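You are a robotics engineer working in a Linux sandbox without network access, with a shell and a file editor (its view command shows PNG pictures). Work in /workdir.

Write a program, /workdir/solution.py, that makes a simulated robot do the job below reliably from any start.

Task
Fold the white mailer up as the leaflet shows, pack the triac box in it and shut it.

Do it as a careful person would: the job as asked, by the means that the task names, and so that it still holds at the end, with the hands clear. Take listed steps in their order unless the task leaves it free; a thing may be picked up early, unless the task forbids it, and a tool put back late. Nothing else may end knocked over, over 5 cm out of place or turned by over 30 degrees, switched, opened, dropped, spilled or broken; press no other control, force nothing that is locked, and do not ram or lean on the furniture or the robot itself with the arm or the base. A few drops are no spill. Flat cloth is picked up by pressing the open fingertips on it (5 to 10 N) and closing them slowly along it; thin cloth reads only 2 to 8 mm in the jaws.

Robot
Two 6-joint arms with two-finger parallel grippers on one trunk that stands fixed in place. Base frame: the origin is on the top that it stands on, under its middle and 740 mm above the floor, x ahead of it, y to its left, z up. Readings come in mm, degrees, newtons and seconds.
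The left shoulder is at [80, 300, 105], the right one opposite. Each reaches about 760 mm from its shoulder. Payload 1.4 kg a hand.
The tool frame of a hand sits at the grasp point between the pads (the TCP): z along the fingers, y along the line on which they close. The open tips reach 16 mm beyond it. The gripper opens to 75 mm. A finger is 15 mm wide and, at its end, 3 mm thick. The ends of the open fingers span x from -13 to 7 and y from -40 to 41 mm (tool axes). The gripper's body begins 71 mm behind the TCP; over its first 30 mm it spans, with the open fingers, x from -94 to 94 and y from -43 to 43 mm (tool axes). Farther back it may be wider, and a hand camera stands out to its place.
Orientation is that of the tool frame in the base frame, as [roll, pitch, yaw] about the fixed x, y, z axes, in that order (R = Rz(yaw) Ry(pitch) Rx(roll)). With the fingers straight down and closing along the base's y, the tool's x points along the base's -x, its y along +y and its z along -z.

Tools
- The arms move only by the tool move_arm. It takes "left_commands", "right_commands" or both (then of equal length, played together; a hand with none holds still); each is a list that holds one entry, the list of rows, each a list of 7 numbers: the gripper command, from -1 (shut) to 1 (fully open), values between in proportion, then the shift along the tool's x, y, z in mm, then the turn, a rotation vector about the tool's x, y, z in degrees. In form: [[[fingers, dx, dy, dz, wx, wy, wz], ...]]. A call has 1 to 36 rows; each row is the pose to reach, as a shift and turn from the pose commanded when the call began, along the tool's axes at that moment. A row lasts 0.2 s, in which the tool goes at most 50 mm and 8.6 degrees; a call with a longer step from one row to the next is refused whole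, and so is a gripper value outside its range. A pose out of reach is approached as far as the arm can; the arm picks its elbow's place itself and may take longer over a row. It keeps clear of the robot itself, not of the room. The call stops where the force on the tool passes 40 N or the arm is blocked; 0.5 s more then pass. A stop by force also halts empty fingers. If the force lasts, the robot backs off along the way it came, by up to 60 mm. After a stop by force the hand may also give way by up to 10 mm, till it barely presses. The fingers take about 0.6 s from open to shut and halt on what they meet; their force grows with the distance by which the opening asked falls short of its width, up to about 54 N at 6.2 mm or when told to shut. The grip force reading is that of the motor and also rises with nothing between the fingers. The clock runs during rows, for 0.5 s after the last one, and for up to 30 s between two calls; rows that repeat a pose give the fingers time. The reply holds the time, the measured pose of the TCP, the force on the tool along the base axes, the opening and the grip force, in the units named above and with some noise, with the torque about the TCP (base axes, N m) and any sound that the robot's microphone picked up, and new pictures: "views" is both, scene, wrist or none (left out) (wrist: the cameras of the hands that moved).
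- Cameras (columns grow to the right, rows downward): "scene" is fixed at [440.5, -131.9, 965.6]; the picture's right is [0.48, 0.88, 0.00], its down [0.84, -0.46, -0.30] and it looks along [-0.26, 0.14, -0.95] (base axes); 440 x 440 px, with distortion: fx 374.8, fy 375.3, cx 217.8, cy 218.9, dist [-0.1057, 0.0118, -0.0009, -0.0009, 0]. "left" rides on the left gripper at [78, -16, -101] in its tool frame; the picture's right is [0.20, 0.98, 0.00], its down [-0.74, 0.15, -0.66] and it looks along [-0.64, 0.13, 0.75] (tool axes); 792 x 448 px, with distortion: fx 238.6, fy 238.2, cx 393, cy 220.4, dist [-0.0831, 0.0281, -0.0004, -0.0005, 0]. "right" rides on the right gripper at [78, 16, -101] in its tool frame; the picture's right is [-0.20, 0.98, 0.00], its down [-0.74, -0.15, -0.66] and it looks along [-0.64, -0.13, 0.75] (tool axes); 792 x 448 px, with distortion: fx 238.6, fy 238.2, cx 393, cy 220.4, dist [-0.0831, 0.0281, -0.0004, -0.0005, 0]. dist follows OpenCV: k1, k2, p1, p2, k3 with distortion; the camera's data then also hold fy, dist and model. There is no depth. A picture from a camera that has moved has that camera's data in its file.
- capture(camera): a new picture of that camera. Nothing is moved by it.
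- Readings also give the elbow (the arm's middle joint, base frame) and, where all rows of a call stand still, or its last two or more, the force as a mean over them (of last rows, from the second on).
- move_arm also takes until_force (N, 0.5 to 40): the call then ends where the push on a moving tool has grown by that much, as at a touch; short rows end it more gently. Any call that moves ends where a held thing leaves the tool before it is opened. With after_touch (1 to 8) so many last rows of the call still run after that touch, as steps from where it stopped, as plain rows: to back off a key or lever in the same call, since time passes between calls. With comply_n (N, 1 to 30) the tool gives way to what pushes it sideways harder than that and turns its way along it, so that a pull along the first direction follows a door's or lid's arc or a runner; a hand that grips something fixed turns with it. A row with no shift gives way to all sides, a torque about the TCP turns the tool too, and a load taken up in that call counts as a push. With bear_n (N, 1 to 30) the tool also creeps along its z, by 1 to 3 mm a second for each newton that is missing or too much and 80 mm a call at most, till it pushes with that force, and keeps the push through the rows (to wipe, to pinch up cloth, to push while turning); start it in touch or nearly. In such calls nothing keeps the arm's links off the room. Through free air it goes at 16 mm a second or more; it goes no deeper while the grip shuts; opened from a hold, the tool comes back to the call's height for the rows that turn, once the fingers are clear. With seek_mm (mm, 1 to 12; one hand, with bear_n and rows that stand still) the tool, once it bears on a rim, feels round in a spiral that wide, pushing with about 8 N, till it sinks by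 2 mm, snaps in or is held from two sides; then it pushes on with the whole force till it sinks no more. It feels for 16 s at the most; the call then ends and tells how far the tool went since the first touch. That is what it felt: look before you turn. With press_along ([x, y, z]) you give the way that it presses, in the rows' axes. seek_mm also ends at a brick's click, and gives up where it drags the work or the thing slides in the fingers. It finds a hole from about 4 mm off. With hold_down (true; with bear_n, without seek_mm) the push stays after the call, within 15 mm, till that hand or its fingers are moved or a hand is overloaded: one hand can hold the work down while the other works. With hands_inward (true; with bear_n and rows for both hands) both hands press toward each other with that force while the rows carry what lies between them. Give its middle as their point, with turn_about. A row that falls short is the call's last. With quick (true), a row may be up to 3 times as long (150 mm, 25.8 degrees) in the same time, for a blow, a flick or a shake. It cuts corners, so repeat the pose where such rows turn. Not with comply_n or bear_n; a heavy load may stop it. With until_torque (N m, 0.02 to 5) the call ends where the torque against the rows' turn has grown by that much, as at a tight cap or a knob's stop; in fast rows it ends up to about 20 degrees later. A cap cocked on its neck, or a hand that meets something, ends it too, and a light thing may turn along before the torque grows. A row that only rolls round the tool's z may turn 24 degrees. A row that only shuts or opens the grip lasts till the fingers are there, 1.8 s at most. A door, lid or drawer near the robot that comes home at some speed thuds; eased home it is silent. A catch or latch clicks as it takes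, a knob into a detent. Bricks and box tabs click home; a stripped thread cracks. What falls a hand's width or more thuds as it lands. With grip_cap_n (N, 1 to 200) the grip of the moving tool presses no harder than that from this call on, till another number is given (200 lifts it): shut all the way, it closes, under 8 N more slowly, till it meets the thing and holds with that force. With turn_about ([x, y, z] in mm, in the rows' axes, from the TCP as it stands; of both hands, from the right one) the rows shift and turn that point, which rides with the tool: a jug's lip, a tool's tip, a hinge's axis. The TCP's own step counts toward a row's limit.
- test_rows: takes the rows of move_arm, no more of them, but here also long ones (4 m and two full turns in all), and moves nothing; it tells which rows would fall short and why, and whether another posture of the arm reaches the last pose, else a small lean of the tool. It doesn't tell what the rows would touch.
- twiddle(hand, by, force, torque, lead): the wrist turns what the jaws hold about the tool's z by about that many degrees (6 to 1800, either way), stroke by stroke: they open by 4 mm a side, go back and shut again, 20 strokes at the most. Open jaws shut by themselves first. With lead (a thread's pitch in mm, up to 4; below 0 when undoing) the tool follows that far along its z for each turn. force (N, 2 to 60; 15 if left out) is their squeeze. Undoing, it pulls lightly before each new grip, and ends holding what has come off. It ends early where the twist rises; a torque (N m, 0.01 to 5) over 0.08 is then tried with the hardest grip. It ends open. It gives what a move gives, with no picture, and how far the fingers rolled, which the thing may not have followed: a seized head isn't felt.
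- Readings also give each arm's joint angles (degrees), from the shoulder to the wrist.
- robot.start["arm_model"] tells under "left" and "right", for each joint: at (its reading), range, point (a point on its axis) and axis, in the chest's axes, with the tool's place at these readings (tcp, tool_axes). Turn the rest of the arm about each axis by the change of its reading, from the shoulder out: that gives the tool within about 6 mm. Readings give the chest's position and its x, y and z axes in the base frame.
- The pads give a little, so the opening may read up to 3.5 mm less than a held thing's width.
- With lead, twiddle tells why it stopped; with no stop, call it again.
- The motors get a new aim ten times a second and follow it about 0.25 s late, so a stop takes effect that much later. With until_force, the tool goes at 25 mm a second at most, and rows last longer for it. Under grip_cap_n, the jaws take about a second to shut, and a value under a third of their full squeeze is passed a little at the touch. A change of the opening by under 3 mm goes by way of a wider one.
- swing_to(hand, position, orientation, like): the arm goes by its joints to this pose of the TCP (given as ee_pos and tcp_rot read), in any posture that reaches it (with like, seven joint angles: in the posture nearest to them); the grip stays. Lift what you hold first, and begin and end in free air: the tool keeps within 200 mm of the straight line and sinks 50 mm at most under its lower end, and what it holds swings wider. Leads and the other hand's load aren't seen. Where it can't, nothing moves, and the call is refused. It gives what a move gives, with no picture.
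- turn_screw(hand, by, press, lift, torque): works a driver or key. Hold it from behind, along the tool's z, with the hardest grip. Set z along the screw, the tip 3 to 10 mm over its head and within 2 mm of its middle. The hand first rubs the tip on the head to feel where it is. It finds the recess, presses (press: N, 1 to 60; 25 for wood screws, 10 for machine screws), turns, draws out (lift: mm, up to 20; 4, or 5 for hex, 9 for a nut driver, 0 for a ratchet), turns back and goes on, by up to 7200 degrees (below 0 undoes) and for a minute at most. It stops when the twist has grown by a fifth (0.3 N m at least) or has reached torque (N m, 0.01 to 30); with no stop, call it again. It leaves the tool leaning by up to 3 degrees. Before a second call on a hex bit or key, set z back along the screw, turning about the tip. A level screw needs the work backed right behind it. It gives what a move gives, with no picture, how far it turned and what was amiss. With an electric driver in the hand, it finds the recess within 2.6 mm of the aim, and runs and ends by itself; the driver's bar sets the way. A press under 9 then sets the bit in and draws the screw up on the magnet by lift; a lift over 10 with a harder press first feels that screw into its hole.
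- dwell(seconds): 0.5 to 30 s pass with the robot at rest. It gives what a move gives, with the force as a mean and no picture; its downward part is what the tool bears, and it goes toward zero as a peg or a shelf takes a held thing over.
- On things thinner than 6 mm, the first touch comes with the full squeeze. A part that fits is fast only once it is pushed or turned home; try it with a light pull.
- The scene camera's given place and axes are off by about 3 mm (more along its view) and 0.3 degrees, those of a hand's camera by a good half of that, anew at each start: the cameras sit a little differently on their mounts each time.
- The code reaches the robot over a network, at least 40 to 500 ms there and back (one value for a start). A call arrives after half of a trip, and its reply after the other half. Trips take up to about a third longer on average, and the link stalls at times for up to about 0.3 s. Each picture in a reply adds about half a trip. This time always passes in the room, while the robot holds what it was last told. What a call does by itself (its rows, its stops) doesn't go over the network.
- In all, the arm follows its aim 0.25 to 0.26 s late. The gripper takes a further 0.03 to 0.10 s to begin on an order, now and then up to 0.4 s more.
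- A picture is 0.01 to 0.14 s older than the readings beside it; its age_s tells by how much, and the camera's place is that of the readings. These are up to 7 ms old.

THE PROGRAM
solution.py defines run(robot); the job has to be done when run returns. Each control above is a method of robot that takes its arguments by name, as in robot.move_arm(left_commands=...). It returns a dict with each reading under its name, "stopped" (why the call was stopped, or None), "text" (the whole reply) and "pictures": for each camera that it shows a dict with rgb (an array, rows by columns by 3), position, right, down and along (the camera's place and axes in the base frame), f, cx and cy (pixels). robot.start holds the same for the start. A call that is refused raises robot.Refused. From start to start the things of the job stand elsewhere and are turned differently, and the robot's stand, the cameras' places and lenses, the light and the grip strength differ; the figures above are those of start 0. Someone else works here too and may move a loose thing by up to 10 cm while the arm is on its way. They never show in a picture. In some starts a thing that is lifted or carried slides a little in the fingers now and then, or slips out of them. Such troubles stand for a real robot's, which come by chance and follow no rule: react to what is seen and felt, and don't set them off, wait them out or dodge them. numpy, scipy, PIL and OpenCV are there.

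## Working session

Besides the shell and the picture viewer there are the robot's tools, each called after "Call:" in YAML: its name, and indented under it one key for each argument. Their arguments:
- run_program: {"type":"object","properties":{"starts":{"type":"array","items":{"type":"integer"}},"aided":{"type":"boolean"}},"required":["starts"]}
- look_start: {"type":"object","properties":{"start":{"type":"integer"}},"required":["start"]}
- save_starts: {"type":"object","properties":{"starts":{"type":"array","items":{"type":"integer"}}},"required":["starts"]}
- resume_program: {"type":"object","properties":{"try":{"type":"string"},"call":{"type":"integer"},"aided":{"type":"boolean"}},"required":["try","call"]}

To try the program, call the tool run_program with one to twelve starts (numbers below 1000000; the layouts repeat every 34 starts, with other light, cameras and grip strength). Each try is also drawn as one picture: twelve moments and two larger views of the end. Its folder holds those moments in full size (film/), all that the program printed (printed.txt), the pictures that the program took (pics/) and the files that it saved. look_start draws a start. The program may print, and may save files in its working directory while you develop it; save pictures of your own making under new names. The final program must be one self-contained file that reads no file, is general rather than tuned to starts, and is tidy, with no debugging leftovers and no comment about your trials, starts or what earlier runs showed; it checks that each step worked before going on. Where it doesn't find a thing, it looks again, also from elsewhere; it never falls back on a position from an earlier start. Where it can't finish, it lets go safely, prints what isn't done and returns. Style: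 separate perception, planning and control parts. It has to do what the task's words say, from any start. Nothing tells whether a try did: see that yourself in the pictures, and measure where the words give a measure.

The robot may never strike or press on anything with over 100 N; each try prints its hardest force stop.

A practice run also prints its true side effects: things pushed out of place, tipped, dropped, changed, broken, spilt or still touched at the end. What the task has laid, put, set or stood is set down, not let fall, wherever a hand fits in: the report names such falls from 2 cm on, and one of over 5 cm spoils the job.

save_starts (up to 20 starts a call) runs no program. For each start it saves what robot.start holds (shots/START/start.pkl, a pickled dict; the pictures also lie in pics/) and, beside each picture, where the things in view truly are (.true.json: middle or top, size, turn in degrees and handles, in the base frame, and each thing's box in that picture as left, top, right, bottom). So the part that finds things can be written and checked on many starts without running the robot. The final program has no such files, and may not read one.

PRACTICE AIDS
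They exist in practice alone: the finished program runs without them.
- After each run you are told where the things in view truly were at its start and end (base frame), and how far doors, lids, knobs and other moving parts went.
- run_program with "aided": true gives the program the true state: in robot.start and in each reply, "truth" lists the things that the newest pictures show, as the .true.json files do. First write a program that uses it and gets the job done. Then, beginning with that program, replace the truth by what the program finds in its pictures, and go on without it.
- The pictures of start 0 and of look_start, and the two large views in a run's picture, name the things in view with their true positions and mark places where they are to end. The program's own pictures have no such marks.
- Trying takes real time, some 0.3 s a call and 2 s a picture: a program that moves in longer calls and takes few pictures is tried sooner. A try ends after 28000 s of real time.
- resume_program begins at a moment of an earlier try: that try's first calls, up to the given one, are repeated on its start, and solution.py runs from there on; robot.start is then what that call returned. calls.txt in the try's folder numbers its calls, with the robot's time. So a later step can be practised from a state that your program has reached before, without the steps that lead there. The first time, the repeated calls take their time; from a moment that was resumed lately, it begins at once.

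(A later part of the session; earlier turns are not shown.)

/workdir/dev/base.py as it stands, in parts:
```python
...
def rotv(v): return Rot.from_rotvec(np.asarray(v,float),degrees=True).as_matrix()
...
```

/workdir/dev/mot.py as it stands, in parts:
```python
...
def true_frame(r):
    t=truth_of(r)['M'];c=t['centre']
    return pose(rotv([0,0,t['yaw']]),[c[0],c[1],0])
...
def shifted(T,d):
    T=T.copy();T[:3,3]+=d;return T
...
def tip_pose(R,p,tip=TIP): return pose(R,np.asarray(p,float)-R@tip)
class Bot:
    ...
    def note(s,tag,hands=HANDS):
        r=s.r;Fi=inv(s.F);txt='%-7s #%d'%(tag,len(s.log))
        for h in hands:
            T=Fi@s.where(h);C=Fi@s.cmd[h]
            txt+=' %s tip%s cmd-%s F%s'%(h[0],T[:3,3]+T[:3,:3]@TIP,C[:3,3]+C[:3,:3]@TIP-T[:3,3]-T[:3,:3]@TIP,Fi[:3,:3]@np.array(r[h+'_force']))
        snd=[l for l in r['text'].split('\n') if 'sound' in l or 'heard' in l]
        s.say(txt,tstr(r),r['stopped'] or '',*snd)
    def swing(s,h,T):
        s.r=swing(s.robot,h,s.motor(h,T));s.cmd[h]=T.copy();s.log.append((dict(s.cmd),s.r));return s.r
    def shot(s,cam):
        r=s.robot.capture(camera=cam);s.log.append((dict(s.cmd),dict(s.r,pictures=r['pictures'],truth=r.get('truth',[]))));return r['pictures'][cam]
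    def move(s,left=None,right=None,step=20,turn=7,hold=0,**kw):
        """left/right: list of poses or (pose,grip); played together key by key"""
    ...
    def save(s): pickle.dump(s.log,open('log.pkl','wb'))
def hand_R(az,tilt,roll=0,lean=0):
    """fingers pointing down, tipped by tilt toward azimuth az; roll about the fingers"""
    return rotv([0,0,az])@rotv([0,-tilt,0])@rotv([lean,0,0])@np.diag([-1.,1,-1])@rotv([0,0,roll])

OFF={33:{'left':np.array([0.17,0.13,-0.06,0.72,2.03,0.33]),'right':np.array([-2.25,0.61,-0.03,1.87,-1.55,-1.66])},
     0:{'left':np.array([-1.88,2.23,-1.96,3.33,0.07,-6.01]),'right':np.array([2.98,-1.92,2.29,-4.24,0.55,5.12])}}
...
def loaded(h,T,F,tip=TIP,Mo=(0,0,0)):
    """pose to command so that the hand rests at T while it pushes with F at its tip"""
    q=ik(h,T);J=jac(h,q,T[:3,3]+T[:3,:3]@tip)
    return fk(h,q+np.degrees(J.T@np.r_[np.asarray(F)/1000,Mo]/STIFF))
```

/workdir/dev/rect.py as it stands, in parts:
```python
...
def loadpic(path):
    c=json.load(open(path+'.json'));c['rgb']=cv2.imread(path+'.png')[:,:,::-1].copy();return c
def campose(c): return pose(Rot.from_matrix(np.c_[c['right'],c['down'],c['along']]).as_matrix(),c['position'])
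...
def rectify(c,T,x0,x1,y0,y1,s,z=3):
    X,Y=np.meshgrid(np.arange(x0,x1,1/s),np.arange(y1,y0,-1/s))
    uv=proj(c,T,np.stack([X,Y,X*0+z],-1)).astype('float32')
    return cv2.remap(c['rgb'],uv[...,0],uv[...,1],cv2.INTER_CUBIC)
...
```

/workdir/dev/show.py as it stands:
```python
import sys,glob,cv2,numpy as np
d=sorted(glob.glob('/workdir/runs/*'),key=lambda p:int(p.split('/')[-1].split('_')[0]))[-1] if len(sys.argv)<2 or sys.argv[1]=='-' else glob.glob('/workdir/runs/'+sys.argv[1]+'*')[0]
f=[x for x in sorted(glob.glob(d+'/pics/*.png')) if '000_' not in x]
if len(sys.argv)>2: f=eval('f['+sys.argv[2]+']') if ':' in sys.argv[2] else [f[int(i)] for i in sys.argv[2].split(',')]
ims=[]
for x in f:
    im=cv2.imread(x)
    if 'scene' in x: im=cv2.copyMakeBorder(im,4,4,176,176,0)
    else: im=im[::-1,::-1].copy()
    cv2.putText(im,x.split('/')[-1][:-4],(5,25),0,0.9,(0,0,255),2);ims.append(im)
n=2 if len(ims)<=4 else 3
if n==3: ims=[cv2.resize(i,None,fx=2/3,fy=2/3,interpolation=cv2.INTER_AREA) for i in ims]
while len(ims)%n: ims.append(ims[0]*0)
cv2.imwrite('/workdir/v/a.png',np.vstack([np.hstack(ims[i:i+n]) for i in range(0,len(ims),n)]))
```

```bash
cd /workdir; ./o; python3 dev/show.py - 1:7
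```

```text
23:42:35
hold    #3 r tip[-41.7   2.2   2.6] cmd-[-60.9  38.9 -44.9] F[ 0.5  0.4 19.3] M [252, -7, 2] y89.0 t0 | 
down    #5 l tip[  45.6 -109.6   -8.1] cmd-[-0.6 -0.4 -3.9] F[-0.1 -0.   0.1] M [252, -7, 2] y89.0 t0 | 
in      #6 l tip[ 48.6 -93.3 -13.7] cmd-[-3.6  1.9  2.2] F[ 0.8 -2.8 -0.7] M [252, -7, 2] y89.0 t0 | 
a-10    #7 l tip[ 46.8 -94.8  -4. ] cmd-[-6.8  4.7 10. ] F[ 0.7 -0.4 -1.5] M [252, -7, 2] y89.0 t0 | F5 
a0      #8 l tip[ 46.4 -95.4  -0.4] cmd-[-6.2  7.8 13.4] F[ 0.7 -1.1 -3.5] M [252, -7, 2] y89.0 t0 | F7 
a10     #9 l tip[ 45.8 -96.5   5.3] cmd-[-5.3 12.1 14.1] F[-0.2 -3.6 -2.8] M [252, -7, 2] y89.0 t0 | F10 
a20     #10 l tip[ 45.8 -96.    8.2] cmd-[-5.1 16.  16.9] F[ 0.5 -0.1 -3.9] M [252, -7, 2] y89.0 t0 | F13 
a30     #11 l tip[ 45.8 -95.5  13.2] cmd-[-4.6 20.9 16.9] F[ 0.5 -4.  -4.5] M [252, -7, 2] y89.0 t0 | F18 
free    #13 l tip[ 46.7 -95.4 -11.6] cmd-[-1.7  0.4  1.5] F[-1.1 -2.4  0.2] M [252, -7, 2] y89.0 t0 | F3 
a45     #15 l tip[ 45.  -89.6  24.5] cmd-[-2.7 26.3  9.7] F[-0.4 -7.6 -3. ] M [252, -7, 2] y89.0 t0 | F35 
a60     #16 l tip[ 45.  -83.9  31.2] cmd-[-1.3 31.3  5.6] F[-0.8 -6.  -0.7] M [252, -7, 2] y89.0 t0 | F47 
a75     #17 l tip[ 45.  -75.1  37.9] cmd-[ 0.4 33.9 -1.1] F[ 0.1 -5.3 -0.8] M [252, -7, 2] y89.0 t0 | F60 
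a90     #18 l tip[ 44.3 -67.3  42.7] cmd-[ 3.2 37.1 -8.5] F[ 1.1 -5.8  3. ] M [252, -7, 2] y89.0 t0 | F72 
free    #21 l tip[ 44.9 -87.3  11.5] cmd-[ 0.1  1.  -0.7] F[0.1 2.7 0.2] M [252, -7, 2] y89.0 t0 | F36 
10s     #21 l tip[ 45.  -87.5  11.3] cmd-[-0.   1.2 -0.5] F[0.1 1.5 0.7] M [252, -7, 2] y89.0 t0 | F36 
a105    #23 l tip[ 44.7 -61.4  36.7] cmd-[ 4.9 41.7 -5.7] F[-2.3 -7.8 -1.4] M [251, -7, 2] y90.0 t0 | F80 
a120    #24 l tip[ 45.1 -59.3  38. ] cmd-[  6.7  48.5 -14.3] F[ 0.7 -7.2 -0.3] M [249, -7, 2] y90.0 t0 | F80 
a135    #25 l tip[ 45.2 -60.3  39. ] cmd-[  8.7  56.  -24.2] F[ 1.4 -9.2  1.7] M [249, -7, 2] y91.0 t0 | F80 
free    #27 l tip[ 43.9 -82.4  21.6] cmd-[ 1.1 -0.2 -2.1] F[-0.4  1.1 -0.7] M [249, -7, 2] y91.0 t0 | F45 
10s     #27 l tip[ 43.9 -82.7  21.7] cmd-[ 1.1  0.1 -2.2] F[ 0.5  0.6 -0.8] M [249, -7, 2] y91.0 t0 | F45 
```

View /workdir/v/a.png

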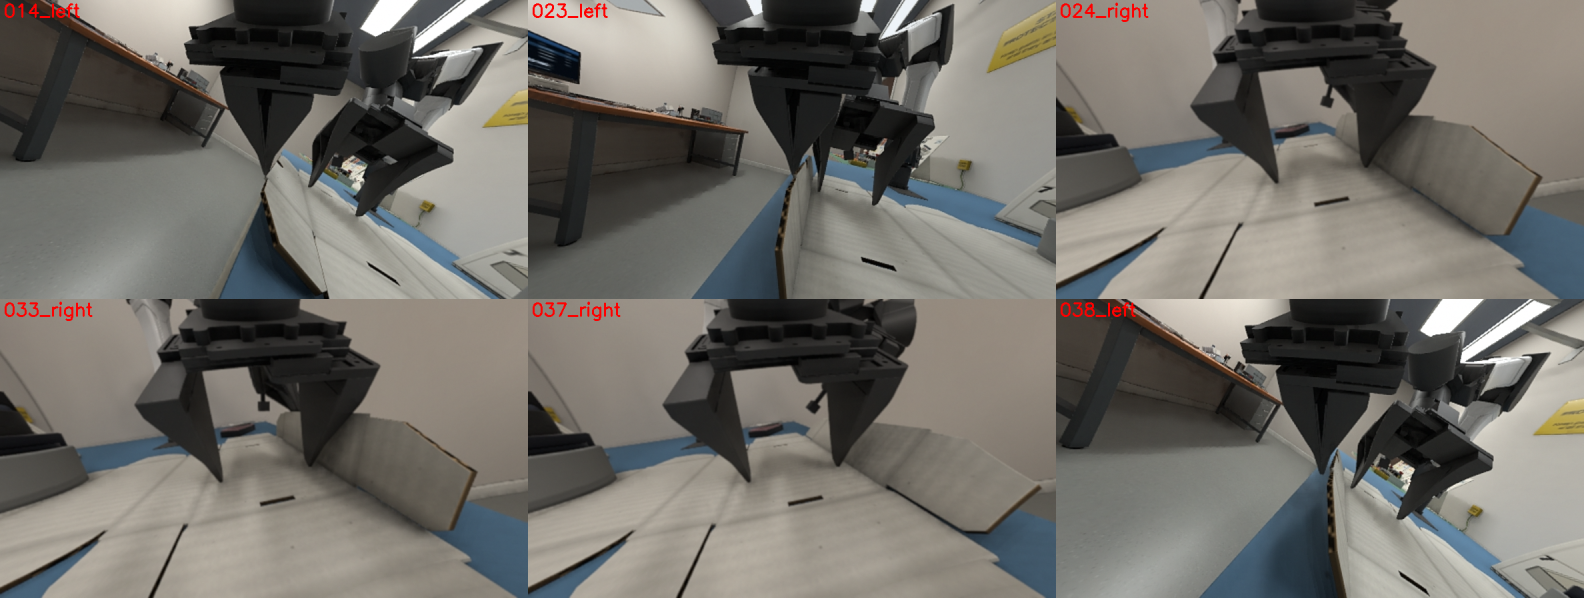

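```bash
cd /workdir; python3 - <<'E'
import sys; sys.path.insert(0,'dev')
from rect import *
ims=[];s=0.27
for i in range(34):
    c=loadpic(f'shots/{i}/pics/000_scene');T=campose(c)
    im=rectify(c,T,-300,500,-500,700,s,z=0)
    px=lambda x,y:(int((x+300)*s),int((700-y)*s))
    for x in (0,200,300,400): cv2.line(im,px(x,-500),px(x,700),(255,255,0),1)
    for p in ((0,0),(60,300),(60,-300)): cv2.circle(im,px(*p),4,(255,0,0),-1)
    cv2.putText(im,str(i),(5,20),0,0.6,(255,0,0),2)
    ims.append(im)
ims+=[ims[0]*0]*2
cv2.imwrite('v/a.png',np.vstack([np.hstack(ims[i:i+9]) for i in range(0,36,9)])[:,:,::-1])
E
```

```text
(no output)
```

View /workdir/v/a.png

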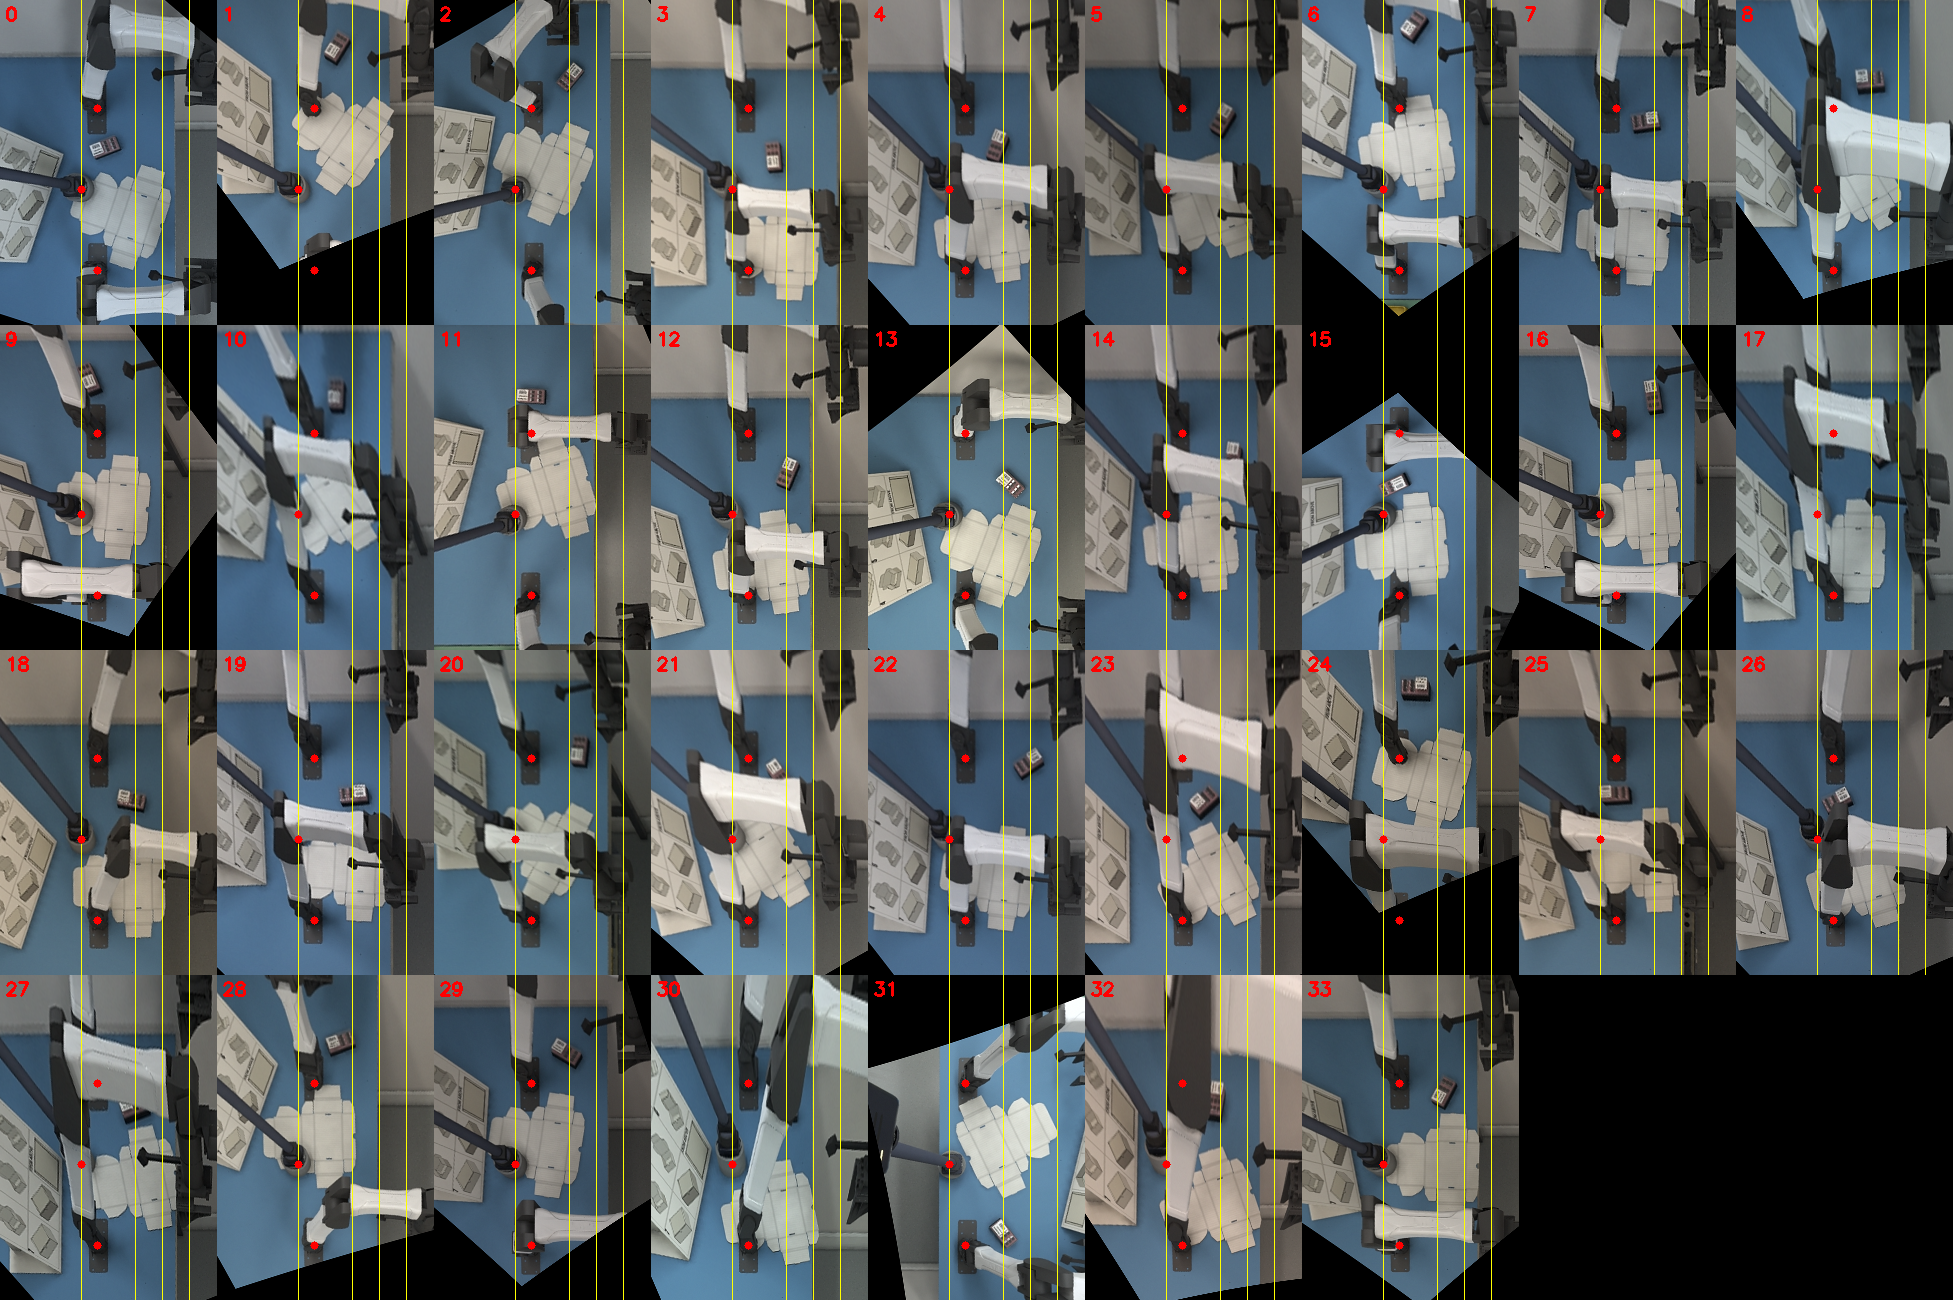

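```bash
cd /workdir; cat > solution.py <<'E'
import sys; sys.path.insert(0,'/workdir/dev')
from mot import *
def run(robot):
    b=Bot(robot,off=OFF[33]);M=true_frame(robot.start);M[:3,:3]=rotv([0,0,88.6]);b.F=M
    def P(R,p): return M@tip_pose(R,p)
    def PF(h,R,p,F): return loaded(h,P(R,p),M[:3,:3]@F)
    b.move(left=(None,-1),right=(None,1),hold=2)
    Rh=hand_R(0,35)
    def hold(y): b.move(right=[P(Rh,[-35,y,9])]+[PF('right',Rh,[-35,y,7],[0,0,-20])],hold=2,step=12)
    def unhold(y): b.move(right=[P(Rh,[-35,y,9]),P(Rh,[-35,y,25])])
    b.swing('right',P(Rh,[-35,-3,30]));hold(-3)
    R=rotv([35,0,0])@hand_R(180,45)
    b.swing('left',P(R,[45,-115,30]))
    b.move(left=P(R,[45,-110,-12]),hold=2,views='wrist')
    def arc(a,r,ft=0,fr=0):
        c,s=np.cos(np.radians(a)),np.sin(np.radians(a))
        Ra=rotv([35-np.clip(a,0,90)*0.3,0,0])@hand_R(180,45)
        return PF('left',Ra,[45,-51.5-r*c,1.5+r*s],[0,ft*s+fr*c,ft*c-fr*s])
    b.move(left=arc(-18,42),hold=2)
    b.move(left=[arc(a,38,4) for a in (-10,0,15,30,45)],hold=1,step=8);b.note('a45',['left'])
    b.move(left=[arc(a,38) for a in (30,15,0)],hold=1);b.note('free',['left'])
    b.move(left=[arc(a,38,5) for a in (15,30,45,60)],hold=1,step=8);b.note('a60',['left'])
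    b.move(left=[arc(a,38) for a in (45,30,15)],hold=1);b.note('free',['left'])
    unhold(-3);b.move(right=P(Rh,[-35,45,25]));hold(45)
    for top in (90,105,120,135,150):
        b.move(left=[arc(a,39,5.5,1) for a in range(top-60,top+1,15)],hold=1,step=8);b.note('a%d'%top,['left'])
        b.move(left=[arc(a,39) for a in range(top-15,top-61,-15)],hold=1);b.note('free',['left'])
    b.shot('right')
    # pry the side wall off the table
    b.move(left=shifted(b.cmd['left'],[20,0,50]))
    unhold(45);b.move(right=P(Rh,[-35,20,25]));hold(20)
    R=hand_R(180,40);tip=np.array([6,0,16.])
    def PS(p,F=(0,0,0)): return loaded('left',M@tip_pose(R,p,tip),M[:3,:3]@F,tip)
    b.move(left=[PS([200,-100,70]),PS([200,25,40]),PS([200,25,6])],hold=1)
    for z in (2,0,-2,-4): b.move(left=PS([200,25,z]),hold=1);b.note('z%d'%z,['left'])
    b.move(left=[PS([200,25,0]),PS([188,25,0],[-5,0,0])],hold=1,step=6);b.note('in',['left'])
    for a in (3,6,10,15,20,30):
        c,s=np.cos(np.radians(a)),np.sin(np.radians(a))
        b.move(left=PS([88+101*c,25,101*s],[-4*c-2*s,0,-4*s+2*c]),hold=1,step=6);b.note('p%d'%a,['left'])
    b.shot('left')
    b.move(left=PS([215,25,50]),hold=1);b.note('free',['left'])
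    b.move(left=PS([260,25,90]))
    # drag
    unhold(20)
    for f in (3,6):
        b.move(right=[P(Rh,[-35,20,9]),PF('right',Rh,[-35,20,6],[0,0,-f])],hold=1);b.note('press',['right'])
        b.move(right=PF('right',Rh,[-65,20,6],[0,0,-f]),hold=1,step=6);b.note('drag',['right'])
        b.move(right=[P(Rh,[-65,20,25]),P(Rh,[-35,20,25])])
    b.save()
E
python3 dev/dry.py 33
```

```text
(no output)
```

Call:
run_program:
  starts: [33]
  aided: true

```text
start 33: the program ran to its end; ended at 103 s after 50 calls; force stops 0; side effects: none; picture: runs/012_start33/film.png
truly, at the start (base frame, mm): white mailer middle [252.0, -7.0, 2.0], turned 89.0 degrees; triac box middle [228.0, 252.0, 14.0], turned -118.0 degrees; white mailer inside top [248.0, -7.0, 3.0], turned 89.0 degrees; white mailer right inner wall middle [256.0, 159.0, 2.0], turned to 0.0 degrees (shut 90.0, open 0.0); white mailer left inner wall middle [248.0, -174.0, 2.0], turned to 0.0 degrees (shut 90.0, open 0.0); white mailer left front ear middle [324.0, -116.0, 2.0], turned to -0.0 degrees (shut 90.0, open 0.0); white mailer right front ear middle [329.0, 98.0, 2.0], turned to -0.0 degrees (shut 90.0, open 0.0); white mailer left wall top middle [249.0, -147.0, 2.0], turned to -0.0 degrees (shut 90.0, open 0.0); white mailer right wall top middle [256.0, 132.0, 2.0], turned to 0.0 degrees (shut 90.0, open 0.0); white mailer left outer wall middle [249.0, -120.0, 2.0], turned to -0.0 degrees (shut 90.0, open 0.0); white mailer right outer wall middle [255.0, 105.0, 2.0], turned to -0.0 degrees (shut 90.0, open 0.0); white mailer left back ear middle [175.0, -112.0, 2.0], turned to 0.0 degrees (shut 90.0, open 0.0); white mailer right back ear middle [181.0, 102.0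, 2.0], turned to 0.0 degrees (shut 90.0, open 0.0); white mailer front wall middle [327.0, -9.0, 2.0], turned to 0.0 degrees (shut 90.0, open 0.0); white mailer right lid wing middle [104.0, 91.0, 2.0], turned to 0.0 degrees (shut 90.0, open 0.0); white mailer left lid wing middle [99.0, -98.0, 2.0], turned to 0.0 degrees (shut 90.0, open 0.0)
truly, at the end (base frame, mm): white mailer middle [252.0, -13.0, 2.0], turned 88.0 degrees; triac box middle [226.0, 245.0, 14.0], turned -119.0 degrees; white mailer inside top [248.0, -13.0, 3.0], turned 88.0 degrees; white mailer back wall middle [176.0, -10.0, 2.0], turned to -0.0 degrees (shut 90.0, open 0.0); white mailer left outer wall middle [248.0, -125.0, 2.0], turned to 0.1 degrees (shut 90.0, open 0.0); white mailer front wall middle [309.0, -15.0, 25.0], turned to 77.3 degrees (shut 90.0, open 0.0); white mailer left back ear middle [174.0, -117.0, 2.0], turned to 0.1 degrees (shut 90.0, open 0.0); white mailer left front ear middle [305.0, -122.0, 24.0], turned to -1.1 degrees (shut 90.0, open 0.0); white mailer left wall top middle [247.0, -153.0, 2.0], turned to -0.0 degrees (shut 90.0, open 0.0); white mailer left inner wall middle [246.0, -179.0, 2.0], turned to -0.0 degrees (shut 90.0, open 0.0); white mailer lid middle [103.0, -8.0, 2.0], turned to 0.0 degrees (shut 90.0, open 0.0); white mailer left lid wing middle [98.0, -102.0, 2.0], turned to 0.0 degrees (shut 90.0, open 0.0); white mailer right inner wall middle [258.0, 153.0, 2.0], turned to -0.0 degrees (shut 90.0, open 0.0); white mailer right outer wall middle [256.0, 99.0, 2.0], turned to 0.0 degrees (shut 90.0, open 0.0); white mailer right back ear middle [182.0, 96.0, 2.0], turned to 0.0 degrees (shut 90.0, open 0.0); white mailer right wall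 top middle [257.0, 127.0, 2.0], turned to 0.0 degrees (shut 90.0, open 0.0)
truly, parts that move: white mailer right inner wall turns from 90 (shut) to 0 (open) degrees: 0 at the start, 0 to 0 on the way, -0 at the end; white mailer left inner wall turns from 90 (shut) to 0 (open) degrees: 0 at the start, 0 to 0 on the way, -0 at the end; white mailer left front ear turns from 90 (shut) to 0 (open) degrees: -0 at the start, -3.4 to -0 on the way, -1.1 at the end; white mailer right front ear turns from 90 (shut) to 0 (open) degrees: -0 at the start, -3.4 to -0 on the way, -1.2 at the end; white mailer left wall top turns from 90 (shut) to 0 (open) degrees: -0 at the start, -0 to -0 on the way, -0 at the end; white mailer right wall top turns from 90 (shut) to 0 (open) degrees: 0 at the start, 0 to 0 on the way, 0 at the end; white mailer left outer wall turns from 90 (shut) to 0 (open) degrees: -0 at the start, -0 to 0.1 on the way, 0.1 at the end; white mailer right outer wall turns from 90 (shut) to 0 (open) degrees: -0 at the start, -0 to -0 on the way, 0 at the end
```

```bash
cd /workdir; ./o; python3 dev/show.py - 1:7
```

```text
23:50:45
a45     #7 l tip[ 44.1 -88.7  27.8] cmd-[-2.8 28.4 10.4] F[ 0.1 -6.2 -2.9] M [252, -7, 2] y89.0 t0 | F37 
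free    #8 l tip[ 44.8 -95.1   0.9] cmd-[0.2 5.6 0.6] F[0.4 1.1 0.9] M [252, -7, 2] y89.0 t0 | F11 
a60     #9 l tip[ 43.5 -69.9  37.5] cmd-[-0.6 27.3  4.3] F[ 2.3 -4.1 -0.2] M [252, -7, 2] y89.0 t0 | F67 
free    #10 l tip[ 43.6 -89.7   9.9] cmd-[1.4 1.5 1.4] F[-0.   0.5  0.3] M [252, -7, 2] y89.0 t0 | F31 
a90     #14 l tip[ 43.  -48.5  36.5] cmd-[ 9.2 37.2 -3.9] F[-1.3 -6.4  0. ] M [252, -7, 2] y89.0 t0 | F95 
free    #15 l tip[ 45.8 -84.4  20.7] cmd-[-0.8 -0.8  0.3] F[0.4 3.4 0.1] M [252, -7, 2] y89.0 t0 | F47 
a105    #16 l tip[ 45.2 -44.6  35. ] cmd-[10.6 42.2 -7.9] F[ 0.  -5.5  0.3] M [252, -7, 2] y89.0 t0 | F102 
free    #17 l tip[ 46.  -81.   28.9] cmd-[-1.   1.9  0.1] F[-0.2  0.6 -0.1] M [252, -7, 2] y89.0 t0 | F54 
a120    #18 l tip[ 44.7 -30.1  32.7] cmd-[ 14.1  33.6 -12.9] F[-1.5 -4.2  2.4] M [252, -7, 2] y89.0 t0 | F128 
free    #19 l tip[ 45.8 -72.1  35.7] cmd-[-0.8  1.1 -0.5] F[ 0.1  3.4 -0.7] M [252, -7, 2] y89.0 t0 | F69 
a135    #20 l tip[ 45.7 -28.2  29.9] cmd-[ 15.1  33.9 -18.6] F[ 1.1 -3.8  4.2] M [252, -7, 2] y89.0 t0 | F134 lfe-1 rfe-1 
free    #21 l tip[ 44.7 -63.4  39.6] cmd-[ 0.3  1.8 -0.4] F[-0.1  0.6 -0.4] M [252, -7, 2] y89.0 t0 | F81 lfe-1 rfe-1 
a150    #22 l tip[ 42.8 -31.9  24.8] cmd-[ 18.8  35.9 -22.6] F[-0.7 -3.8  4.1] M [252, -7, 2] y89.0 t0 | F135 lfe-3 rfe-3 
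free    #23 l tip[ 43.8 -54.6  42.7] cmd-[ 1.2  3.1 -2.2] F[-0.3  0.7 -0.7] M [252, -7, 2] y89.0 t0 | F92 lfe-1 rfe-1 
z2      #30 l tip[194.4  18.7  11.1] cmd-[ 1.   6.3 -5.3] F[-1.   0.2  2.8] M [252, -7, 2] y89.0 t0 | F77 lfe-1 rfe-1 
z0      #31 l tip[193.9  17.3   9.8] cmd-[ 1.5  7.7 -6. ] F[-0.6 -0.2  1.9] M [252, -7, 2] y89.0 t0 | F77 lfe-1 rfe-1 
z-2     #32 l tip[193.   15.4   7.3] cmd-[ 2.4  9.6 -5.5] F[-0.5 -1.9  2.7] M [252, -7, 2] y89.0 t0 | F77 lfe-1 rfe-1 
z-4     #33 l tip[192.5  14.5   6.2] cmd-[ 2.9 10.5 -6.4] F[ 0.5 -1.3  3.3] M [252, -7, 2] y89.0 t0 | F77 lfe-1 rfe-1 
in      #34 l tip[170.1  24.5  10.3] cmd-[-3.3 -1.3  2.9] F[-0.5  0.7 -0.3] M [252, -7, 2] y89.0 t0 | F77 lfe-1 rfe-1 
p3      #35 l tip[169.7  22.7  16.5] cmd-[-1.8 -1.8  3.8] F[-0.7 -0.  -0.4] M [252, -7, 2] y89.0 t0 | F77 lfe-1 rfe-1 
p6      #36 l tip[168.2  21.8  22.8] cmd-[-0.7 -0.5  2.5] F[-0.3 -0.1 -0.7] M [252, -7, 2] y89.0 t0 | F77 lfe-1 rfe-1 
p10     #37 l tip[167.6  21.4  29.7] cmd-[-0.9  0.3  2.3] F[ 0.7  0.4 -0.6] M [252, -7, 2] y89.0 t0 | F77 lfe-1 rfe-1 
p15     #38 l tip[165.4  22.6  39.1] cmd-[-0.4 -0.3  1. ] F[ 0.5  0.3 -0.5] M [252, -7, 2] y89.0 t0 | F77 lfe-1 rfe-1 
p20     #39 l tip[162.5  23.8  46.7] cmd-[ 0.2 -1.1  1.2] F[-0.1 -1.1 -0.4] M [252, -7, 2] y89.0 t0 | F77 lfe-1 rfe-1 
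p30     #40 l tip[156.1  24.3  61.2] cmd-[ 0.2 -0.8  1.2] F[ 0.  -0.3 -0.9] M [252, -7, 2] y89.0 t0 | F77 lfe-1 rfe-1 
free    #42 l tip[209.9  25.1  51.8] cmd-[ 0.5 -0.1  2.1] F[-1.1  0.2 -0.1] M [252, -7, 2] y89.0 t0 | F77 lfe-1 
press   #45 r tip[-35.7  19.4   7.4] cmd-[ -9.4   6.4 -10.5] F[-2.8  4.1  5.6] M [252, -7, 2] y89.0 t0 | F77 lfe-1 
drag    #46 r tip[-58.9  17.8   8.1] cmd-[-15.4   8.2 -10.4] F[ 1.  -1.   0.6] M [253, -10, 2] y88.0 t0 | F77 lfe-1 
press   #48 r tip[-39.8  22.6   7.3] cmd-[-15.6   9.2 -18.9] F[-1.5  0.4 11. ] M [252, -10, 2] y88.0 t0 | F77 lfe-1 
drag    #49 r tip[-57.5  20.4   7.4] cmd-[-26.3  11.9 -17.4] F[ 2.3 -0.5  3.1] M [253, -12, 2] y88.0 t0 | F77 lfe-1 
```

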